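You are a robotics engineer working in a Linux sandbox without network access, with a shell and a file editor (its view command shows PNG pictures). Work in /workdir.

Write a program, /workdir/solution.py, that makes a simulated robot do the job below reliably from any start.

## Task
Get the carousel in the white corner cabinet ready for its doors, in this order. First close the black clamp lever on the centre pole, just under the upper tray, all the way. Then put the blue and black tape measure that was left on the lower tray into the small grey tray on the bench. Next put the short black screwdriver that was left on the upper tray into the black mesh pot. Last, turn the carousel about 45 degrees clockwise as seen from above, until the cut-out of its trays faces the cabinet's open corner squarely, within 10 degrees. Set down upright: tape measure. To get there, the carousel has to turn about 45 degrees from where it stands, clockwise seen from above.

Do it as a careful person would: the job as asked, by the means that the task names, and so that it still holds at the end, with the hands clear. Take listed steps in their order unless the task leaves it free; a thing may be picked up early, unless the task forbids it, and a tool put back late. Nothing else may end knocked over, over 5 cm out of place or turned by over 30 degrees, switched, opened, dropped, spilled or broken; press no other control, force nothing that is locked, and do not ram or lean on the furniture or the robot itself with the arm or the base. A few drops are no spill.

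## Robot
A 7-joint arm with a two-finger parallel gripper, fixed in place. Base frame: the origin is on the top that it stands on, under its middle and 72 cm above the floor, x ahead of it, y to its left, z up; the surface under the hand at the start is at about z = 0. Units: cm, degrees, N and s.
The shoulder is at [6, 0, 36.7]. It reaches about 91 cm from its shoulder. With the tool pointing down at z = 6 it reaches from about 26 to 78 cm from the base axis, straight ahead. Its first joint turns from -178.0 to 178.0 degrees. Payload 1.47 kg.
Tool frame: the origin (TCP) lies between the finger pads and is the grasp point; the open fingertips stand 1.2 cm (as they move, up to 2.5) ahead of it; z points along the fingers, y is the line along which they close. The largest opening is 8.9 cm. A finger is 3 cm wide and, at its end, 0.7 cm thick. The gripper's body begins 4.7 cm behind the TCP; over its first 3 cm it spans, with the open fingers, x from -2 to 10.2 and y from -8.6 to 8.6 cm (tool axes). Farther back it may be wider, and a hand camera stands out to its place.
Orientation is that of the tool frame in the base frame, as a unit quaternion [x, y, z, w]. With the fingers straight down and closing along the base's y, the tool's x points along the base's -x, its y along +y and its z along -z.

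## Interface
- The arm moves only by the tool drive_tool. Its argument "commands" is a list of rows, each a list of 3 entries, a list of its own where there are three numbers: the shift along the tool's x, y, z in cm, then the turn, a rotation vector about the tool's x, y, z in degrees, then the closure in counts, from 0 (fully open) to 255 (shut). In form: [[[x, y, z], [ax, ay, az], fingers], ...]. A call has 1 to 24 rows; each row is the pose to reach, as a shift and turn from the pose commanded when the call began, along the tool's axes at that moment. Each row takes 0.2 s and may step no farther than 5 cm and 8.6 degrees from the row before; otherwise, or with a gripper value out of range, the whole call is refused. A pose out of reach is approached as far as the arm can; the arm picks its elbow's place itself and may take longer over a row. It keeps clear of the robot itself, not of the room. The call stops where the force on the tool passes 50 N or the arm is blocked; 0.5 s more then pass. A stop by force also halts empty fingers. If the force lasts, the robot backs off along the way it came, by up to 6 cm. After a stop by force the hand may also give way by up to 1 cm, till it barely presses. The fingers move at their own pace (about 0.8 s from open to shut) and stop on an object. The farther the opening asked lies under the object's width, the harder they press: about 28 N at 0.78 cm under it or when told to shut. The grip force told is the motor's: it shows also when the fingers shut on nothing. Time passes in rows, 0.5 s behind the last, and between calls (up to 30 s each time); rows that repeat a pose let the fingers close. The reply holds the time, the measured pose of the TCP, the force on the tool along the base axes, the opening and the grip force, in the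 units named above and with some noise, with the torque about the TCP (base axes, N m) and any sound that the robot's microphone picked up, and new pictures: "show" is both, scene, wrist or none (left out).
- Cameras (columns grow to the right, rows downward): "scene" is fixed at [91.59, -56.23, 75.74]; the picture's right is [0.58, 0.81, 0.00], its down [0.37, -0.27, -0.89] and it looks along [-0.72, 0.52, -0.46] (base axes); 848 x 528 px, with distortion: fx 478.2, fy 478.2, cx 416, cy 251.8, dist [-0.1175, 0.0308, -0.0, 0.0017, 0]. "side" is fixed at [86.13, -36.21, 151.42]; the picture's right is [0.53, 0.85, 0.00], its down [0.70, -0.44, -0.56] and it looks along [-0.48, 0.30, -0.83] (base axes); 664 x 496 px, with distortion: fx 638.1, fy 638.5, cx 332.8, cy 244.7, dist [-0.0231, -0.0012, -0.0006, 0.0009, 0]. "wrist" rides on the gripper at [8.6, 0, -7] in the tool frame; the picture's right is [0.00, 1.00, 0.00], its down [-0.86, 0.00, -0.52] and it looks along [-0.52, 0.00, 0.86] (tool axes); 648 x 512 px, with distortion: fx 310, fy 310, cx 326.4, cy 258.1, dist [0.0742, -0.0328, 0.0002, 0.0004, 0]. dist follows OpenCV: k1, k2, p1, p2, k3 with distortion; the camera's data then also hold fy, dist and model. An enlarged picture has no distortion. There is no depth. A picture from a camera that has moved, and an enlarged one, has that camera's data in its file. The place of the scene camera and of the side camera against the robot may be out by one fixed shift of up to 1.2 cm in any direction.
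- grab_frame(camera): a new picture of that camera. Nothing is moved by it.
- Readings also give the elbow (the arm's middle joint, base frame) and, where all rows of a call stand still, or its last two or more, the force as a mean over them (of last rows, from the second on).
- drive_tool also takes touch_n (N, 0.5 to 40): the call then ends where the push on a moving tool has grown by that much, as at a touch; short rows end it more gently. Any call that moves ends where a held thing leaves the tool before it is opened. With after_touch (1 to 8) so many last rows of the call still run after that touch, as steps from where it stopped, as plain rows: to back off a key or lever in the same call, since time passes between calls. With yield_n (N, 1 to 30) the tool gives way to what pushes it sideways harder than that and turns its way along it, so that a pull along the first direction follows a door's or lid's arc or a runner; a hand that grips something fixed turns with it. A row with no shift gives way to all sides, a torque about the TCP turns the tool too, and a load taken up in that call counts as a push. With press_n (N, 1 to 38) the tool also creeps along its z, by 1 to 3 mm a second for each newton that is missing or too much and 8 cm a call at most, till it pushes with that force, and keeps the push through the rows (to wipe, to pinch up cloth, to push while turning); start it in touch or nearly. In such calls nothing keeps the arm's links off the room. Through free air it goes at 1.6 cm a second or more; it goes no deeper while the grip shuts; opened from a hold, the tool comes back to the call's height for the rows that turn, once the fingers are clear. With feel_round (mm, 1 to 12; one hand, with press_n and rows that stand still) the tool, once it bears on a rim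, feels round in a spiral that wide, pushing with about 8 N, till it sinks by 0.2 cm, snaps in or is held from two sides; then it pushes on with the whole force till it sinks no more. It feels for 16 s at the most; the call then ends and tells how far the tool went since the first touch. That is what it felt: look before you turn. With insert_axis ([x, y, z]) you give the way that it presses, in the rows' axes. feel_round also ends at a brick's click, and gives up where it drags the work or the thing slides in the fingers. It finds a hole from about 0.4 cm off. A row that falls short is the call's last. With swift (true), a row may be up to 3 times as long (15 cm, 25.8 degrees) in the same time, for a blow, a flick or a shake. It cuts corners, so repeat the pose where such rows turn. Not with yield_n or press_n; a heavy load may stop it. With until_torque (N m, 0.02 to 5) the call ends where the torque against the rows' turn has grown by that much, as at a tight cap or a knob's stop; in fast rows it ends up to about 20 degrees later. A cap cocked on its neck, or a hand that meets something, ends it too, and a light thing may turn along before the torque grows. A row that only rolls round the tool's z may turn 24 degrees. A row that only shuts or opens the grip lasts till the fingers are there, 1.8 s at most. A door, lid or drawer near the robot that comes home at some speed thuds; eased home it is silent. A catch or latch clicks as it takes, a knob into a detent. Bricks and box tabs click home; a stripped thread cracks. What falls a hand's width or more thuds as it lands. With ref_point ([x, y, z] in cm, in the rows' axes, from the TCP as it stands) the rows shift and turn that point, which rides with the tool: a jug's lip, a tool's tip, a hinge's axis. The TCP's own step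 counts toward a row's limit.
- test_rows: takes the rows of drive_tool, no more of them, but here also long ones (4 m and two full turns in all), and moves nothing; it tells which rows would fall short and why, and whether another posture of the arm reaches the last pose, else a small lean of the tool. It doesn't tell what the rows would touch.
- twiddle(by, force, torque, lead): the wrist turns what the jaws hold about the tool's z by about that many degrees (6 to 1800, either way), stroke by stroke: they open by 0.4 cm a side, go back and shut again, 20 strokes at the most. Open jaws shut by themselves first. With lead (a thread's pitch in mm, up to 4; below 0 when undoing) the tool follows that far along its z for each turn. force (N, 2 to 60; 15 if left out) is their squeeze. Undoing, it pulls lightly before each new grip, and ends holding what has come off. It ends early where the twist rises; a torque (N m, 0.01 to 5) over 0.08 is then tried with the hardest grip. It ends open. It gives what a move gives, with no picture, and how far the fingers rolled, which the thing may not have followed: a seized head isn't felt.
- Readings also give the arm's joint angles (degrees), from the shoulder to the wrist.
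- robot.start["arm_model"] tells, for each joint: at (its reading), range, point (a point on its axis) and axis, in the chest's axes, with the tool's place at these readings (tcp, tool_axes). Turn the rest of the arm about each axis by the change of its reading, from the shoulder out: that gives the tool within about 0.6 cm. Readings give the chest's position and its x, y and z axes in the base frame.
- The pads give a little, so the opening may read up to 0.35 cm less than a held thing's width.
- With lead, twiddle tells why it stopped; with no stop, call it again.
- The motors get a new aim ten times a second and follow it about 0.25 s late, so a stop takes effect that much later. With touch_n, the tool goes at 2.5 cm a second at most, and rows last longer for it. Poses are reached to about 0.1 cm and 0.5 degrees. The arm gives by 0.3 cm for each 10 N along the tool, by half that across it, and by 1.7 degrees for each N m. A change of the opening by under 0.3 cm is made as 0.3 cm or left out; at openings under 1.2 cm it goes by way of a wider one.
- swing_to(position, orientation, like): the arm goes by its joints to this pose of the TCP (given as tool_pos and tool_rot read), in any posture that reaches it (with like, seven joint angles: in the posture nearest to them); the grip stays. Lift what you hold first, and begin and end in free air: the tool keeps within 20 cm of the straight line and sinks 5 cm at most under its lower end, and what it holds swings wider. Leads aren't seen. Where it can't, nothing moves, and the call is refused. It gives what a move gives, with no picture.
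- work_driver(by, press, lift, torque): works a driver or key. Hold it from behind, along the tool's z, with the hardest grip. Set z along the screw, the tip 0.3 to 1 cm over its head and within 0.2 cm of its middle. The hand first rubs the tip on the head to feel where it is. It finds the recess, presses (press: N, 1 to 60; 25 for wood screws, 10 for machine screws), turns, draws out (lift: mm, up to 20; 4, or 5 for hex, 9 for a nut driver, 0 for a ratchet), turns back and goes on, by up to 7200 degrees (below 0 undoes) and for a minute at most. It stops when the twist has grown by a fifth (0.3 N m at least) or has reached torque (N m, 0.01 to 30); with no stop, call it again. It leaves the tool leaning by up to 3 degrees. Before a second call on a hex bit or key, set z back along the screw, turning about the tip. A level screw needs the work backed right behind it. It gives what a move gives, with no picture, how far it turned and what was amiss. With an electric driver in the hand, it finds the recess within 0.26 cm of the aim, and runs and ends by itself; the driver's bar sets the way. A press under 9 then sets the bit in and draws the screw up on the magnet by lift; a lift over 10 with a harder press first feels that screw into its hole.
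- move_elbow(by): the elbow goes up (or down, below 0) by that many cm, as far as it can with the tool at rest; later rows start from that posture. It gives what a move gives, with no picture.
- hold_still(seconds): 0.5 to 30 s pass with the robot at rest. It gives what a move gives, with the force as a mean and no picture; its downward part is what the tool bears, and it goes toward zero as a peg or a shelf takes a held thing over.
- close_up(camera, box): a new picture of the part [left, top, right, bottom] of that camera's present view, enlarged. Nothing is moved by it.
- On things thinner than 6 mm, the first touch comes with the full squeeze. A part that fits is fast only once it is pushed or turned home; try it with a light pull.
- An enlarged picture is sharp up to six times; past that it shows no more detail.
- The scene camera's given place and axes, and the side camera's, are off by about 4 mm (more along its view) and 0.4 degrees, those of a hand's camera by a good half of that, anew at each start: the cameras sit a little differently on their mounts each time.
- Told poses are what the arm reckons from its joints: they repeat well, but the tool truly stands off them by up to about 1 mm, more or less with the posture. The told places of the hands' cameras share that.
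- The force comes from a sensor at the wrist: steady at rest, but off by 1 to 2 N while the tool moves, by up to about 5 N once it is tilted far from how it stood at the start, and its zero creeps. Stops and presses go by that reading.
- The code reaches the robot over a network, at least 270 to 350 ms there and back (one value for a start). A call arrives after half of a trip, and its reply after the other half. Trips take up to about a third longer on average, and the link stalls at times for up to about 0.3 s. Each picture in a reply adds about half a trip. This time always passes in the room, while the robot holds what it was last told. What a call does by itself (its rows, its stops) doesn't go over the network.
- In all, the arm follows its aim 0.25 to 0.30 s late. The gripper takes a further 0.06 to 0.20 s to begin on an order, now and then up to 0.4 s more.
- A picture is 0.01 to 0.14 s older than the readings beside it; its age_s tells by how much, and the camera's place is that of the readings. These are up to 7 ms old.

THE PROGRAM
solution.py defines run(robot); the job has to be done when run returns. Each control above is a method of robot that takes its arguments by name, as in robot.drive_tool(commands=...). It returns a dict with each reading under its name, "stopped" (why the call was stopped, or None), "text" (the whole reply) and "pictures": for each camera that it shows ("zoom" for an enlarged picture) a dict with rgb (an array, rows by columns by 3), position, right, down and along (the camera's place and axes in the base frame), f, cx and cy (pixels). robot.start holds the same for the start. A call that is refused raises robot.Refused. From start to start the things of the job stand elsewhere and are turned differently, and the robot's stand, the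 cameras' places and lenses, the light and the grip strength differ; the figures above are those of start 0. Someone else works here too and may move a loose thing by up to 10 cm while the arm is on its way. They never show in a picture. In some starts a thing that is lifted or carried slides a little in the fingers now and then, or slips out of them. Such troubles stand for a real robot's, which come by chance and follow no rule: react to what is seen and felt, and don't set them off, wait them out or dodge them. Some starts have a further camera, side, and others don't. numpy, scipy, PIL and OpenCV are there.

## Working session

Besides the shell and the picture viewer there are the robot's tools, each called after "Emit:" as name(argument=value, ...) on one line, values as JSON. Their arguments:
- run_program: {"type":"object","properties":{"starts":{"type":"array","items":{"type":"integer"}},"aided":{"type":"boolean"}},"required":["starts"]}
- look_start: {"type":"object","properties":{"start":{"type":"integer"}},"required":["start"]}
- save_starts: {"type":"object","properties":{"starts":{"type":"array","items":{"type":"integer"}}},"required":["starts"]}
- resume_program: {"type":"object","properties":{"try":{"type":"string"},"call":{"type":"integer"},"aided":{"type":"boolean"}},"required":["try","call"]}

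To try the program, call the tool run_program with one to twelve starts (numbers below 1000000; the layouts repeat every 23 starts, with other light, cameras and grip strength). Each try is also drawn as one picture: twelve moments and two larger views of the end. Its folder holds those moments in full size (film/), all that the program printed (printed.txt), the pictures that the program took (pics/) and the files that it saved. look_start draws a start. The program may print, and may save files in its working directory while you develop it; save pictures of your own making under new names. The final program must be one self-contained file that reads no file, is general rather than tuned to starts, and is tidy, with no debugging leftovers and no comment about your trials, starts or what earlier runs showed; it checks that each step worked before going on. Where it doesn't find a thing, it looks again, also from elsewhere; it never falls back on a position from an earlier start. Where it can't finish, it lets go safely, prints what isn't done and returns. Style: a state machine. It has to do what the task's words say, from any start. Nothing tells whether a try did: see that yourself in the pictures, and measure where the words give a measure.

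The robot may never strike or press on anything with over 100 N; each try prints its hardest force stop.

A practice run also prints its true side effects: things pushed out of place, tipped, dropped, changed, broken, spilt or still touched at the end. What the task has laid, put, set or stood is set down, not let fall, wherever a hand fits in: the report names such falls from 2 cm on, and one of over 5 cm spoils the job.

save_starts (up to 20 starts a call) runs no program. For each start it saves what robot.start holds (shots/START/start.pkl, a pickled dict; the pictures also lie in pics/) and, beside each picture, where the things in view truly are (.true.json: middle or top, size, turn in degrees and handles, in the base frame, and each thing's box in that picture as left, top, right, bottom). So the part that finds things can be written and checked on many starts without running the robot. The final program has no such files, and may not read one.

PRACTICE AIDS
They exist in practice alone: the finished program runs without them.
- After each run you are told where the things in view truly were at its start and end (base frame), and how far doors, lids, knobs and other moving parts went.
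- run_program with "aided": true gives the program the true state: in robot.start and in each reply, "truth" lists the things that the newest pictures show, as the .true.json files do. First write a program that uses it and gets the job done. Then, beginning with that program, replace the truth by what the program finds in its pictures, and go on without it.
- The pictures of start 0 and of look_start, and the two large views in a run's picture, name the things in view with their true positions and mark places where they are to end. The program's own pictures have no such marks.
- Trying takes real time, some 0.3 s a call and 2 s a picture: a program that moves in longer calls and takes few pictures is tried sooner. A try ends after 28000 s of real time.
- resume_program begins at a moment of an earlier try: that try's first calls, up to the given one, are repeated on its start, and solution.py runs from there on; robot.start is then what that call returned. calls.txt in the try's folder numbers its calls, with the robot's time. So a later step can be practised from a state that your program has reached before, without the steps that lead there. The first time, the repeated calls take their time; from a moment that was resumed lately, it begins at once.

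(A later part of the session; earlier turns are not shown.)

Emit:
run_program(starts=[159,160,161,162,163,164,165,166,167,168,169,170])

```text
start 159: the program ran to its end; ended at 311 s after 165 calls; force stops 0; side effects: none; picture: runs/043_start159/film.png
truly, at the start (base frame, cm): tray clamp lever middle [21.3, 55.9, 30.8], turned to 70.0 degrees (shut 0.0, open 70.0); tape measure middle [17.9, 42.0, 12.7], turned -61.0 degrees; grey fittings tray top [36.2, -32.0, 0.3], turned -101.0 degrees; stubby screwdriver middle [22.1, 45.4, 42.6], turned 132.0 degrees; pen pot middle [17.4, -16.5, 4.9], turned -169.0 degrees; carousel middle [25.9, 64.3, 16.2], turned to 45.0 degrees (shut 0.0, open 360.0); upper left door holder middle [31.2, 41.2, 82.1], turned to 18.0 degrees (shut 0.0, open 19.0)
truly, at the end (base frame, cm): tray clamp lever middle [23.8, 62.5, 31.4], turned to 0.0 degrees (shut 0.0, open 70.0); tape measure middle [36.3, -31.8, 3.7], turned -117.0 degrees; grey fittings tray top [36.2, -32.0, 0.3], turned -102.0 degrees; stubby screwdriver middle [16.5, -17.0, 5.2], turned 26.0 degrees; pen pot middle [17.4, -16.6, 4.9], turned -169.0 degrees; carousel middle [28.1, 65.3, 16.2], turned to 0.1 degrees (shut 0.0, open 360.0); upper left door holder middle [15.3, 44.6, 82.1], turned to 0.2 degrees (shut 0.0, open 19.0); upper right door holder middle [41.4, 44.7, 82.1], turned to 0.2 degrees (shut 0.0, open 19.0)
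truly, parts that move: tray clamp lever turns from 0 (shut) to 70 (open) degrees: 70 at the start, 0 to 70 on the way, 0 at the end; carousel turns from 0 (shut) to 360 (open) degrees: 45 at the start, 0.1 to 45 on the way, 0.1 at the end; upper left door holder turns from 0 (shut) to 19 (open) degrees: 18 at the start, 0.2 to 18 on the way, 0.2 at the end; upper right door holder turns from 0 (shut) to 19 (open) degrees: 18 at the start, 0.2 to 18 on the way, 0.2 at the end; upper carousel tray slides from 0 (shut) to 120 (open) mm: -70 at the start, -70 to -70 on the way, -70 at the end; screwdriver reverse button slides from 0 (shut) to 3 (open) mm: -0 at the start, -0 to -0 on the way, -0 at the end; screwdriver forward button slides from 0 (shut) to 3 (open) mm: -0 at the start, -0 to -0 on the way, -0 at the end; screwdriver bit holder turns from 0 (shut) to 360 (open) degrees: 0 at the start, 0 to 0 on the way, 0 at the end
lever: survey
lever: find_things
lever: check_lever
lever: close_lever
lever: check_lever
tape: pick
tape: check_lifted
tape: place
tape: check_placed
driver: pick
driver: check_lifted
driver: place
driver: check_placed
turn: check_turn
turn: turn_carousel
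turn: check_turn
The job is done.

start 160: the program ran to its end; ended at 389 s after 211 calls; force stops 0; side effects: none; picture: runs/043_start160/film.png
truly, at the start (base frame, cm): tray clamp lever middle [14.2, 63.0, 30.8], turned to 70.0 degrees (shut 0.0, open 70.0); tape measure middle [5.8, 42.8, 12.7], turned 11.0 degrees; grey fittings tray top [26.8, -35.6, 0.3], turned 141.0 degrees; stubby screwdriver middle [16.4, 47.9, 42.6], turned -53.0 degrees; pen pot middle [24.0, -17.0, 4.9], turned -102.0 degrees; carousel middle [18.9, 71.3, 16.2], turned to 45.0 degrees (shut 0.0, open 360.0)
truly, at the end (base frame, cm): tray clamp lever middle [16.7, 69.5, 31.4], turned to 0.0 degrees (shut 0.0, open 70.0); tape measure middle [25.7, -37.2, 3.7], turned -129.0 degrees; grey fittings tray top [26.8, -35.6, 0.3], turned 141.0 degrees; stubby screwdriver middle [24.0, -17.1, 3.8], turned 164.0 degrees; pen pot middle [24.0, -17.0, 4.9], turned -102.0 degrees; carousel middle [21.0, 72.4, 16.2], turned to 0.1 degrees (shut 0.0, open 360.0); upper right door holder middle [34.3, 51.7, 82.1], turned to 0.2 degrees (shut 0.0, open 19.0); upper left door holder middle [8.2, 51.7, 82.1], turned to 0.2 degrees (shut 0.0, open 19.0)
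truly, parts that move: tray clamp lever turns from 0 (shut) to 70 (open) degrees: 70 at the start, 0 to 70 on the way, 0 at the end; carousel turns from 0 (shut) to 360 (open) degrees: 45 at the start, 0.1 to 45 on the way, 0.1 at the end; upper left door holder turns from 0 (shut) to 19 (open) degrees: 18 at the start, 0.2 to 18 on the way, 0.2 at the end; upper right door holder turns from 0 (shut) to 19 (open) degrees: 18 at the start, 0.2 to 18 on the way, 0.2 at the end; upper carousel tray slides from 0 (shut) to 120 (open) mm: -70 at the start, -70 to -70 on the way, -70 at the end; screwdriver reverse button slides from 0 (shut) to 3 (open) mm: -0 at the start, -0 to -0 on the way, -0 at the end; screwdriver forward button slides from 0 (shut) to 3 (open) mm: -0 at the start, -0 to -0 on the way, -0 at the end; lower left door holder turns from 0 (shut) to 19 (open) degrees: 18 at the start, 0.2 to 18 on the way, 0.2 at the end
lever: survey
lever: find_things
lever: check_lever
lever: close_lever
lever: check_lever
tape: pick
tape: check_lifted
tape: place
tape: check_placed
driver: pick
driver: check_lifted
driver: place
driver: pick
driver: check_lifted
driver: place
driver: check_placed
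turn: check_turn
turn: turn_carousel
turn: check_turn
The job is done.

start 161: the program ran to its end; ended at 382 s after 220 calls; force stops 0; side effects: none; picture: runs/043_start161/film.png
truly, at the start (base frame, cm): tray clamp lever middle [14.2, 63.0, 30.8], turned to 70.0 degrees (shut 0.0, open 70.0); tape measure middle [20.8, 35.5, 12.7], turned 128.0 degrees; grey fittings tray top [27.4, -26.9, 0.3], turned -54.0 degrees; stubby screwdriver middle [13.5, 45.8, 42.6], turned -141.0 degrees; pen pot middle [9.9, -18.9, 4.9], turned 19.0 degrees; carousel middle [18.8, 71.3, 16.2], turned to 45.0 degrees (shut 0.0, open 360.0); upper left door holder middle [24.1, 48.3, 82.1], turned to 18.0 degrees (shut 0.0, open 19.0)
truly, at the end (base frame, cm): tray clamp lever middle [16.7, 69.5, 31.4], turned to 0.0 degrees (shut 0.0, open 70.0); tape measure middle [27.4, -26.8, 3.7], turned 36.0 degrees; grey fittings tray top [27.4, -26.9, 0.3], turned -54.0 degrees; stubby screwdriver middle [9.2, -18.8, 5.2], turned -5.0 degrees; pen pot middle [9.9, -18.9, 4.9], turned 19.0 degrees; carousel middle [21.0, 72.4, 16.2], turned to 0.0 degrees (shut 0.0, open 360.0); upper right door holder middle [34.3, 51.7, 82.1], turned to 0.1 degrees (shut 0.0, open 19.0); upper left door holder middle [8.1, 51.7, 82.1], turned to 0.1 degrees (shut 0.0, open 19.0)
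truly, parts that move: tray clamp lever turns from 0 (shut) to 70 (open) degrees: 70 at the start, 0 to 70 on the way, 0 at the end; carousel turns from 0 (shut) to 360 (open) degrees: 45 at the start, 0 to 45 on the way, 0 at the end; upper left door holder turns from 0 (shut) to 19 (open) degrees: 18 at the start, 0.1 to 18 on the way, 0.1 at the end; upper right door holder turns from 0 (shut) to 19 (open) degrees: 18 at the start, 0.1 to 18 on the way, 0.1 at the end; upper carousel tray slides from 0 (shut) to 120 (open) mm: -70 at the start, -70 to -70 on the way, -70 at the end; screwdriver reverse button slides from 0 (shut) to 3 (open) mm: -0 at the start, -0 to -0 on the way, -0 at the end; screwdriver forward button slides from 0 (shut) to 3 (open) mm: -0 at the start, -0 to -0 on the way, -0 at the end; lower left door holder turns from 0 (shut) to 19 (open) degrees: 18 at the start, 0.1 to 18 on the way, 0.1 at the end
lever: survey
lever: find_things
lever: check_lever
lever: close_lever
lever: check_lever
tape: pick
tape: check_lifted
tape: place
tape: check_placed
driver: pick
driver: check_lifted
driver: place
driver: pick
driver: check_lifted
driver: place
driver: check_placed
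turn: check_turn
turn: turn_carousel
turn: check_turn
The job is done.

start 162: the program ran to its end; ended at 387 s after 200 calls; force stops 0; side effects: none; picture: runs/043_start162/film.png
truly, at the start (base frame, cm): tray clamp lever middle [21.2, 55.9, 30.8], turned to 70.0 degrees (shut 0.0, open 70.0); tape measure middle [27.2, 28.7, 12.7], turned 118.0 degrees; grey fittings tray top [35.1, -39.3, 0.3], turned -160.0 degrees; stubby screwdriver middle [15.4, 41.4, 42.6], turned 62.0 degrees; pen pot middle [19.6, -26.2, 4.9], turned 43.0 degrees; carousel middle [25.9, 64.3, 16.2], turned to 45.0 degrees (shut 0.0, open 360.0); upper left door holder middle [31.2, 41.2, 82.1], turned to 18.0 degrees (shut 0.0, open 19.0)
truly, at the end (base frame, cm): tray clamp lever middle [23.8, 62.5, 31.4], turned to 0.0 degrees (shut 0.0, open 70.0); tape measure middle [34.9, -39.3, 3.7], turned -70.0 degrees; grey fittings tray top [35.1, -39.3, 0.3], turned -160.0 degrees; stubby screwdriver middle [19.6, -26.3, 3.8], turned -124.0 degrees; pen pot middle [19.6, -26.2, 4.9], turned 43.0 degrees; carousel middle [28.0, 65.3, 16.2], turned to 0.1 degrees (shut 0.0, open 360.0); upper right door holder middle [41.4, 44.7, 82.1], turned to 0.2 degrees (shut 0.0, open 19.0)
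truly, parts that move: tray clamp lever turns from 0 (shut) to 70 (open) degrees: 70 at the start, 0 to 70 on the way, 0 at the end; carousel turns from 0 (shut) to 360 (open) degrees: 45 at the start, 0.1 to 45.3 on the way, 0.1 at the end; upper left door holder turns from 0 (shut) to 19 (open) degrees: 18 at the start, 0.2 to 18 on the way, 0.2 at the end; upper right door holder turns from 0 (shut) to 19 (open) degrees: 18 at the start, 0.2 to 18 on the way, 0.2 at the end; upper carousel tray slides from 0 (shut) to 120 (open) mm: -70 at the start, -70 to -70 on the way, -70 at the end; screwdriver reverse button slides from 0 (shut) to 3 (open) mm: -0 at the start, -0 to -0 on the way, -0 at the end; screwdriver forward button slides from 0 (shut) to 3 (open) mm: -0 at the start, -0 to -0 on the way, -0 at the end; screwdriver bit holder turns from 0 (shut) to 360 (open) degrees: 0 at the start, 0 to 0 on the way, 0 at the end
lever: survey
lever: find_things
lever: check_lever
lever: close_lever
lever: check_lever
tape: pick
tape: check_lifted
tape: place
tape: check_placed
driver: pick
driver: check_lifted
driver: place
driver: pick
driver: check_lifted
driver: place
driver: check_placed
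turn: check_turn
turn: turn_carousel
turn: check_turn
The job is done.

start 163: the program ran to its end; ended at 437 s after 234 calls; force stops 0; side effects: none; picture: runs/043_start163/film.png
truly, at the start (base frame, cm): tray clamp lever middle [17.7, 59.4, 30.8], turned to 70.0 degrees (shut 0.0, open 70.0); tape measure middle [21.5, 50.6, 12.7], turned -78.0 degrees; grey fittings tray top [19.5, -29.5, 0.3], turned 139.0 degrees; stubby screwdriver middle [23.8, 39.8, 42.6], turned -58.0 degrees; pen pot middle [10.9, -18.5, 4.9], turned -169.0 degrees; carousel middle [22.4, 67.8, 16.2], turned to 45.0 degrees (shut 0.0, open 360.0); upper left door holder middle [27.7, 44.7, 82.1], turned to 18.0 degrees (shut 0.0, open 19.0)
truly, at the end (base frame, cm): tray clamp lever middle [20.2, 66.0, 31.4], turned to 0.0 degrees (shut 0.0, open 70.0); tape measure middle [18.1, -31.1, 3.7], turned -131.0 degrees; grey fittings tray top [19.5, -29.6, 0.3], turned 139.0 degrees; stubby screwdriver middle [10.1, -19.2, 5.2], turned 35.0 degrees; pen pot middle [10.9, -18.5, 4.9], turned -169.0 degrees; carousel middle [24.5, 68.9, 16.2], turned to 0.1 degrees (shut 0.0, open 360.0); upper left door holder middle [11.7, 48.1, 82.1], turned to 0.2 degrees (shut 0.0, open 19.0)
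truly, parts that move: tray clamp lever turns from 0 (shut) to 70 (open) degrees: 70 at the start, -0 to 70 on the way, 0 at the end; carousel turns from 0 (shut) to 360 (open) degrees: 45 at the start, 0.1 to 45.3 on the way, 0.1 at the end; upper left door holder turns from 0 (shut) to 19 (open) degrees: 18 at the start, 0.2 to 18 on the way, 0.2 at the end; upper right door holder turns from 0 (shut) to 19 (open) degrees: 18 at the start, 0.2 to 18 on the way, 0.2 at the end; screwdriver reverse button slides from 0 (shut) to 3 (open) mm: -0 at the start, -0 to -0 on the way, -0 at the end; screwdriver forward button slides from 0 (shut) to 3 (open) mm: -0 at the start, -0 to -0 on the way, -0 at the end; screwdriver bit holder turns from 0 (shut) to 360 (open) degrees: 0 at the start, 0 to 0 on the way, 0 at the end; lower left door holder turns from 0 (shut) to 19 (open) degrees: 18 at the start, 0.2 to 18 on the way, 0.2 at the end
lever: survey
lever: find_things
lever: check_lever
lever: close_lever
lever: check_lever
tape: pick
tape: check_lifted
tape: place
tape: check_placed
driver: pick
  setback: the driver is not where it was
driver: pick
driver: check_lifted
driver: place
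driver: pick
driver: check_lifted
driver: place
driver: check_placed
turn: check_turn
turn: turn_carousel
turn: check_turn
The job is done.

start 164: the program ran to its end; ended at 354 s after 191 calls; force stops 0; side effects: none; picture: runs/043_start164/film.png
truly, at the start (base frame, cm): tray clamp lever middle [14.2, 63.0, 30.8], turned to 70.0 degrees (shut 0.0, open 70.0); tape measure middle [7.9, 37.8, 12.7], turned 74.0 degrees; grey fittings tray top [32.5, -36.5, 0.3], turned 107.0 degrees; stubby screwdriver middle [19.4, 51.6, 42.6], turned 70.0 degrees; pen pot middle [19.0, -20.0, 4.9], turned 139.0 degrees; carousel middle [18.8, 71.3, 16.2], turned to 45.0 degrees (shut 0.0, open 360.0); upper left door holder middle [24.1, 48.3, 82.1], turned to 18.0 degrees (shut 0.0, open 19.0)
truly, at the end (base frame, cm): tray clamp lever middle [16.7, 69.5, 31.4], turned to 0.0 degrees (shut 0.0, open 70.0); tape measure middle [32.5, -36.1, 3.7], turned -73.0 degrees; grey fittings tray top [32.5, -36.5, 0.3], turned 107.0 degrees; stubby screwdriver middle [18.0, -20.3, 5.2], turned 15.0 degrees; pen pot middle [19.0, -20.0, 4.9], turned 139.0 degrees; carousel middle [21.0, 72.4, 16.2], turned to 0.1 degrees (shut 0.0, open 360.0); upper left door holder middle [8.2, 51.7, 82.1], turned to 0.2 degrees (shut 0.0, open 19.0); upper right door holder middle [34.3, 51.7, 82.1], turned to 0.2 degrees (shut 0.0, open 19.0)
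truly, parts that move: tray clamp lever turns from 0 (shut) to 70 (open) degrees: 70 at the start, 0 to 70 on the way, 0 at the end; carousel turns from 0 (shut) to 360 (open) degrees: 45 at the start, 0.1 to 45 on the way, 0.1 at the end; upper left door holder turns from 0 (shut) to 19 (open) degrees: 18 at the start, 0.2 to 18 on the way, 0.2 at the end; upper carousel tray slides from 0 (shut) to 120 (open) mm: -70 at the start, -70 to -70 on the way, -70 at the end; screwdriver reverse button slides from 0 (shut) to 3 (open) mm: -0 at the start, -0 to -0 on the way, -0 at the end; lower left door holder turns from 0 (shut) to 19 (open) degrees: 18 at the start, 0.2 to 18 on the way, 0.2 at the end; screwdriver forward button slides from 0 (shut) to 3 (open) mm: -0 at the start, -0 to -0 on the way, -0 at the end; screwdriver bit holder turns from 0 (shut) to 360 (open) degrees: 0 at the start, 0 to 0 on the way, 0 at the end
lever: survey
lever: find_things
lever: check_lever
lever: close_lever
lever: check_lever
tape: pick
tape: check_lifted
tape: place
tape: check_placed
driver: pick
driver: check_lifted
driver: place
driver: check_placed
turn: check_turn
turn: turn_carousel
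turn: check_turn
The job is done.

start 165: the program ran to its end; ended at 324 s after 183 calls; force stops 0; side effects: none; picture: runs/043_start165/film.png
truly, at the start (base frame, cm): tray clamp lever middle [14.2, 63.0, 30.8], turned to 70.0 degrees (shut 0.0, open 70.0); tape measure middle [10.1, 45.3, 12.7], turned 168.0 degrees; grey fittings tray top [35.0, -33.2, 0.3], turned -145.0 degrees; stubby screwdriver middle [11.9, 53.2, 42.6], turned 104.0 degrees; pen pot middle [18.3, -22.3, 4.9], turned -67.0 degrees; carousel middle [18.9, 71.3, 16.2], turned to 45.0 degrees (shut 0.0, open 360.0); upper left door holder middle [24.2, 48.3, 82.1], turned to 18.0 degrees (shut 0.0, open 19.0)
truly, at the end (base frame, cm): tray clamp lever middle [16.7, 69.5, 31.4], turned to 0.0 degrees (shut 0.0, open 70.0); tape measure middle [36.4, -35.2, 3.7], turned 36.0 degrees; grey fittings tray top [35.0, -33.2, 0.3], turned -145.0 degrees; stubby screwdriver middle [17.7, -23.1, 5.2], turned 49.0 degrees; pen pot middle [18.3, -22.3, 4.9], turned -67.0 degrees; carousel middle [21.0, 72.4, 16.2], turned to -0.0 degrees (shut 0.0, open 360.0); upper left door holder middle [8.1, 51.7, 82.1], turned to 0.0 degrees (shut 0.0, open 19.0); upper right door holder middle [34.3, 51.7, 82.1], turned to 0.0 degrees (shut 0.0, open 19.0)
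truly, parts that move: tray clamp lever turns from 0 (shut) to 70 (open) degrees: 70 at the start, 0 to 70 on the way, 0 at the end; carousel turns from 0 (shut) to 360 (open) degrees: 45 at the start, -0 to 45 on the way, -0 at the end; upper left door holder turns from 0 (shut) to 19 (open) degrees: 18 at the start, 0 to 18 on the way, 0 at the end; upper right door holder turns from 0 (shut) to 19 (open) degrees: 18 at the start, 0 to 18 on the way, 0 at the end; upper carousel tray slides from 0 (shut) to 120 (open) mm: -70 at the start, -70 to -70 on the way, -70 at the end; screwdriver reverse button slides from 0 (shut) to 3 (open) mm: -0 at the start, -0 to -0 on the way, -0 at the end; lower left door holder turns from 0 (shut) to 19 (open) degrees: 18 at the start, 0 to 18 on the way, 0 at the end; screwdriver forward button slides from 0 (shut) to 3 (open) mm: -0 at the start, -0 to -0 on the way, -0 at the end
lever: survey
lever: find_things
lever: check_lever
lever: close_lever
lever: check_lever
tape: pick
tape: check_lifted
tape: place
tape: check_placed
driver: pick
driver: check_lifted
driver: place
driver: check_placed
turn: check_turn
turn: turn_carousel
turn: check_turn
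The job is done.

start 166: the program ran to its end; ended at 369 s after 204 calls; force stops 0; side effects: none; picture: runs/043_start166/film.png
truly, at the start (base frame, cm): tray clamp lever middle [17.7, 59.4, 30.8], turned to 70.0 degrees (shut 0.0, open 70.0); tape measure middle [9.7, 36.3, 12.7], turned -61.0 degrees; grey fittings tray top [34.5, -31.1, 0.3], turned -16.0 degrees; stubby screwdriver middle [20.9, 32.0, 42.6], turned -149.0 degrees; pen pot middle [13.5, -21.3, 4.9], turned -145.0 degrees; carousel middle [22.4, 67.8, 16.2], turned to 45.0 degrees (shut 0.0, open 360.0)
truly, at the end (base frame, cm): tray clamp lever middle [20.3, 66.0, 31.4], turned to 0.0 degrees (shut 0.0, open 70.0); tape measure middle [34.7, -31.1, 3.7], turned 119.0 degrees; grey fittings tray top [34.5, -31.1, 0.3], turned -16.0 degrees; stubby screwdriver middle [12.5, -21.5, 5.2], turned 14.0 degrees; pen pot middle [13.5, -21.3, 4.9], turned -145.0 degrees; carousel middle [24.5, 68.9, 16.2], turned to -0.2 degrees (shut 0.0, open 360.0); upper left door holder middle [11.6, 48.2, 82.1], turned to 0.3 degrees (shut 0.0, open 19.0); upper right door holder middle [37.8, 48.1, 82.1], turned to 0.3 degrees (shut 0.0, open 19.0)
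truly, parts that move: tray clamp lever turns from 0 (shut) to 70 (open) degrees: 70 at the start, 0 to 70 on the way, 0 at the end; carousel turns from 0 (shut) to 360 (open) degrees: 45 at the start, -0.2 to 45 on the way, -0.2 at the end; upper left door holder turns from 0 (shut) to 19 (open) degrees: 18 at the start, 0.3 to 18 on the way, 0.3 at the end; upper right door holder turns from 0 (shut) to 19 (open) degrees: 18 at the start, 0.3 to 18 on the way, 0.3 at the end; upper carousel tray slides from 0 (shut) to 120 (open) mm: -70 at the start, -70 to -70 on the way, -70 at the end; screwdriver reverse button slides from 0 (shut) to 3 (open) mm: -0 at the start, -0 to -0 on the way, -0 at the end; screwdriver forward button slides from 0 (shut) to 3 (open) mm: -0 at the start, -0 to -0 on the way, -0 at the end; screwdriver bit holder turns from 0 (shut) to 360 (open) degrees: 0 at the start, 0 to 0 on the way, 0 at the end
lever: survey
lever: find_things
lever: check_lever
lever: close_lever
lever: check_lever
tape: pick
tape: check_lifted
tape: place
tape: check_placed
driver: pick
  setback: the held thing left the fingers
driver: recover
driver: pick
driver: check_lifted
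driver: place
driver: check_placed
turn: check_turn
turn: turn_carousel
turn: check_turn
The job is done.

start 167: the program ran to its end; ended at 356 s after 196 calls; force stops 0; side effects: none; picture: runs/043_start167/film.png
truly, at the start (base frame, cm): tray clamp lever middle [14.2, 63.0, 30.8], turned to 70.0 degrees (shut 0.0, open 70.0); tape measure middle [17.5, 45.9, 12.7], turned -132.0 degrees; grey fittings tray top [30.3, -36.7, 0.3], turned -17.0 degrees; stubby screwdriver middle [19.0, 52.0, 42.6], turned 124.0 degrees; pen pot middle [13.0, -22.1, 4.9], turned -176.0 degrees; carousel middle [18.9, 71.3, 16.2], turned to 45.0 degrees (shut 0.0, open 360.0)
truly, at the end (base frame, cm): tray clamp lever middle [16.7, 69.5, 31.4], turned to 0.0 degrees (shut 0.0, open 70.0); tape measure middle [29.0, -36.1, 3.7], turned -92.0 degrees; grey fittings tray top [30.3, -36.7, 0.3], turned -17.0 degrees; stubby screwdriver middle [12.3, -21.3, 5.2], turned -38.0 degrees; pen pot middle [13.0, -21.9, 4.9], turned -176.0 degrees; carousel middle [21.0, 72.4, 16.2], turned to 0.1 degrees (shut 0.0, open 360.0); upper right door holder middle [34.3, 51.7, 82.1], turned to 0.2 degrees (shut 0.0, open 19.0); upper left door holder middle [8.2, 51.7, 82.1], turned to 0.2 degrees (shut 0.0, open 19.0)
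truly, parts that move: tray clamp lever turns from 0 (shut) to 70 (open) degrees: 70 at the start, 0 to 70 on the way, 0 at the end; carousel turns from 0 (shut) to 360 (open) degrees: 45 at the start, 0.1 to 45.2 on the way, 0.1 at the end; upper left door holder turns from 0 (shut) to 19 (open) degrees: 18 at the start, 0.2 to 18 on the way, 0.2 at the end; upper carousel tray slides from 0 (shut) to 120 (open) mm: -70 at the start, -70 to -70 on the way, -70 at the end; screwdriver reverse button slides from 0 (shut) to 3 (open) mm: -0 at the start, -0 to -0 on the way, -0 at the end; screwdriver forward button slides from 0 (shut) to 3 (open) mm: -0 at the start, -0 to -0 on the way, -0 at the end; lower left door holder turns from 0 (shut) to 19 (open) degrees: 18 at the start, 0.2 to 18 on the way, 0.2 at the end; screwdriver bit holder turns from 0 (shut) to 360 (open) degrees: 0 at the start, 0 to 0 on the way, 0 at the end
lever: survey
lever: find_things
lever: check_lever
lever: close_lever
lever: check_lever
tape: pick
tape: check_lifted
tape: place
tape: check_placed
driver: pick
driver: check_lifted
driver: place
driver: check_placed
turn: check_turn
turn: turn_carousel
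turn: check_turn
The job is done.

start 168: the program ran to its end; ended at 399 s after 210 calls; force stops 0; side effects: none; picture: runs/043_start168/film.png
truly, at the start (base frame, cm): tray clamp lever middle [21.2, 55.9, 30.8], turned to 70.0 degrees (shut 0.0, open 70.0); tape measure middle [29.6, 46.5, 12.7], turned 80.0 degrees; grey fittings tray top [33.5, -37.1, 0.3], turned -58.0 degrees; stubby screwdriver middle [17.6, 50.3, 42.6], turned 141.0 degrees; pen pot middle [18.5, -23.3, 4.9], turned 13.0 degrees; carousel middle [25.9, 64.3, 16.2], turned to 45.0 degrees (shut 0.0, open 360.0); upper left door holder middle [31.2, 41.2, 82.1], turned to 18.0 degrees (shut 0.0, open 19.0)
truly, at the end (base frame, cm): tray clamp lever middle [23.8, 62.5, 31.4], turned to 0.0 degrees (shut 0.0, open 70.0); tape measure middle [33.5, -37.2, 3.7], turned -86.0 degrees; grey fittings tray top [33.5, -37.1, 0.3], turned -58.0 degrees; stubby screwdriver middle [18.6, -23.3, 3.8], turned 150.0 degrees; pen pot middle [18.6, -23.3, 4.9], turned 13.0 degrees; carousel middle [28.0, 65.3, 16.2], turned to 0.0 degrees (shut 0.0, open 360.0); upper left door holder middle [15.2, 44.6, 82.1], turned to 0.1 degrees (shut 0.0, open 19.0); upper right door holder middle [41.3, 44.6, 82.1], turned to 0.1 degrees (shut 0.0, open 19.0)
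truly, parts that move: tray clamp lever turns from 0 (shut) to 70 (open) degrees: 70 at the start, 0 to 70 on the way, 0 at the end; carousel turns from 0 (shut) to 360 (open) degrees: 45 at the start, 0 to 46.3 on the way, 0 at the end; upper left door holder turns from 0 (shut) to 19 (open) degrees: 18 at the start, 0.1 to 18 on the way, 0.1 at the end; upper right door holder turns from 0 (shut) to 19 (open) degrees: 18 at the start, 0.1 to 18 on the way, 0.1 at the end; upper carousel tray slides from 0 (shut) to 120 (open) mm: -70 at the start, -70 to -70 on the way, -70 at the end; screwdriver reverse button slides from 0 (shut) to 3 (open) mm: -0 at the start, -0 to -0 on the way, -0 at the end; screwdriver forward button slides from 0 (shut) to 3 (open) mm: -0 at the start, -0 to -0 on the way, -0 at the end; screwdriver bit holder turns from 0 (shut) to 360 (open) degrees: 0 at the start, 0 to 0 on the way, 0 at the end
lever: survey
lever: find_things
lever: check_lever
lever: close_lever
lever: check_lever
tape: pick
tape: check_lifted
tape: put_back
tape: pick
tape: check_lifted
tape: place
tape: check_placed
driver: pick
driver: check_lifted
driver: place
driver: check_placed
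turn: check_turn
turn: turn_carousel
turn: check_turn
The job is done.

start 169: the program ran to its end; ended at 446 s after 243 calls; force stops 0; side effects: none; picture: runs/043_start169/film.png
truly, at the start (base frame, cm): tray clamp lever middle [14.2, 63.0, 30.8], turned to 70.0 degrees (shut 0.0, open 70.0); tape measure middle [10.0, 48.6, 12.7], turned -54.0 degrees; grey fittings tray top [29.3, -37.6, 0.3], turned 42.0 degrees; stubby screwdriver middle [17.9, 40.4, 42.6], turned -3.0 degrees; pen pot middle [20.2, -24.4, 4.9], turned 171.0 degrees; carousel middle [18.8, 71.3, 16.2], turned to 45.0 degrees (shut 0.0, open 360.0); upper left door holder middle [24.1, 48.3, 82.1], turned to 18.0 degrees (shut 0.0, open 19.0)
truly, at the end (base frame, cm): tray clamp lever middle [16.7, 69.5, 31.4], turned to 0.0 degrees (shut 0.0, open 70.0); tape measure middle [30.9, -39.5, 3.7], turned 43.0 degrees; stubby screwdriver middle [19.2, -24.8, 5.2], turned 20.0 degrees; pen pot middle [20.2, -24.4, 4.9], turned 171.0 degrees; carousel middle [21.0, 72.4, 16.2], turned to 0.1 degrees (shut 0.0, open 360.0); upper right door holder middle [34.3, 51.7, 82.1], turned to 0.1 degrees (shut 0.0, open 19.0); upper left door holder middle [8.2, 51.7, 82.1], turned to 0.1 degrees (shut 0.0, open 19.0)
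truly, parts that move: tray clamp lever turns from 0 (shut) to 70 (open) degrees: 70 at the start, -0 to 70 on the way, 0 at the end; carousel turns from 0 (shut) to 360 (open) degrees: 45 at the start, 0.1 to 45 on the way, 0.1 at the end; upper left door holder turns from 0 (shut) to 19 (open) degrees: 18 at the start, 0.1 to 18 on the way, 0.1 at the end; upper carousel tray slides from 0 (shut) to 120 (open) mm: -70 at the start, -70 to -70 on the way, -70 at the end; lower left door holder turns from 0 (shut) to 19 (open) degrees: 18 at the start, 0.1 to 18 on the way, 0.1 at the end; screwdriver reverse button slides from 0 (shut) to 3 (open) mm: -0 at the start, -0 to -0 on the way, -0 at the end; screwdriver forward button slides from 0 (shut) to 3 (open) mm: -0 at the start, -0 to -0 on the way, -0 at the end; screwdriver bit holder turns from 0 (shut) to 360 (open) degrees: 0 at the start, 0 to 0 on the way, 0 at the end
lever: survey
lever: find_things
lever: check_lever
lever: close_lever
lever: check_lever
tape: pick
tape: check_lifted
tape: place
tape: check_placed
driver: pick
  setback: the driver is not where it was
driver: pick
driver: check_lifted
driver: place
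driver: pick
driver: check_lifted
driver: place
driver: check_placed
turn: check_turn
turn: turn_carousel
turn: check_turn
The job is done.

start 170: the program ran to its end; ended at 425 s after 229 calls; force stops 0; side effects: none; picture: runs/043_start170/film.png
truly, at the start (base frame, cm): tray clamp lever middle [14.2, 63.0, 30.8], turned to 70.0 degrees (shut 0.0, open 70.0); tape measure middle [18.1, 43.2, 12.7], turned 91.0 degrees; grey fittings tray top [32.7, -24.7, 0.3], turned -141.0 degrees; stubby screwdriver middle [21.1, 42.6, 42.6], turned -146.0 degrees; pen pot middle [13.6, -19.2, 4.9], turned 131.0 degrees; carousel middle [18.9, 71.3, 16.2], turned to 45.0 degrees (shut 0.0, open 360.0)
truly, at the end (base frame, cm): tray clamp lever middle [16.7, 69.5, 31.4], turned to 0.0 degrees (shut 0.0, open 70.0); tape measure middle [32.9, -24.7, 3.7], turned 25.0 degrees; grey fittings tray top [32.7, -24.8, 0.3], turned -141.0 degrees; stubby screwdriver middle [12.6, -19.5, 5.2], turned 12.0 degrees; pen pot middle [13.6, -19.2, 4.9], turned 131.0 degrees; carousel middle [21.0, 72.4, 16.2], turned to 0.2 degrees (shut 0.0, open 360.0); upper left door holder middle [8.2, 51.7, 82.1], turned to 0.2 degrees (shut 0.0, open 19.0)
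truly, parts that move: tray clamp lever turns from 0 (shut) to 70 (open) degrees: 70 at the start, 0 to 70 on the way, 0 at the end; carousel turns from 0 (shut) to 360 (open) degrees: 45 at the start, 0.2 to 45 on the way, 0.2 at the end; upper left door holder turns from 0 (shut) to 19 (open) degrees: 18 at the start, 0.2 to 18 on the way, 0.2 at the end; upper carousel tray slides from 0 (shut) to 120 (open) mm: -70 at the start, -70 to -70 on the way, -70 at the end; screwdriver reverse button slides from 0 (shut) to 3 (open) mm: -0 at the start, -0 to -0 on the way, -0 at the end; screwdriver forward button slides from 0 (shut) to 3 (open) mm: -0 at the start, -0 to -0 on the way, -0 at the end; lower left door holder turns from 0 (shut) to 19 (open) degrees: 18 at the start, 0.2 to 18 on the way, 0.2 at the end; screwdriver bit holder turns from 0 (shut) to 360 (open) degrees: 0 at the start, 0 to 0 on the way, 0 at the end
lever: survey
lever: find_things
lever: check_lever
lever: close_lever
lever: check_lever
tape: pick
tape: check_lifted
tape: place
tape: check_placed
driver: pick
driver: check_lifted
driver: place
driver: pick
  setback: the held thing left the fingers
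driver: recover
driver: pick
  setback: the held thing left the fingers
driver: recover
driver: pick
driver: check_lifted
driver: place
driver: check_placed
turn: check_turn
turn: turn_carousel
turn: check_turn
The job is done.
```

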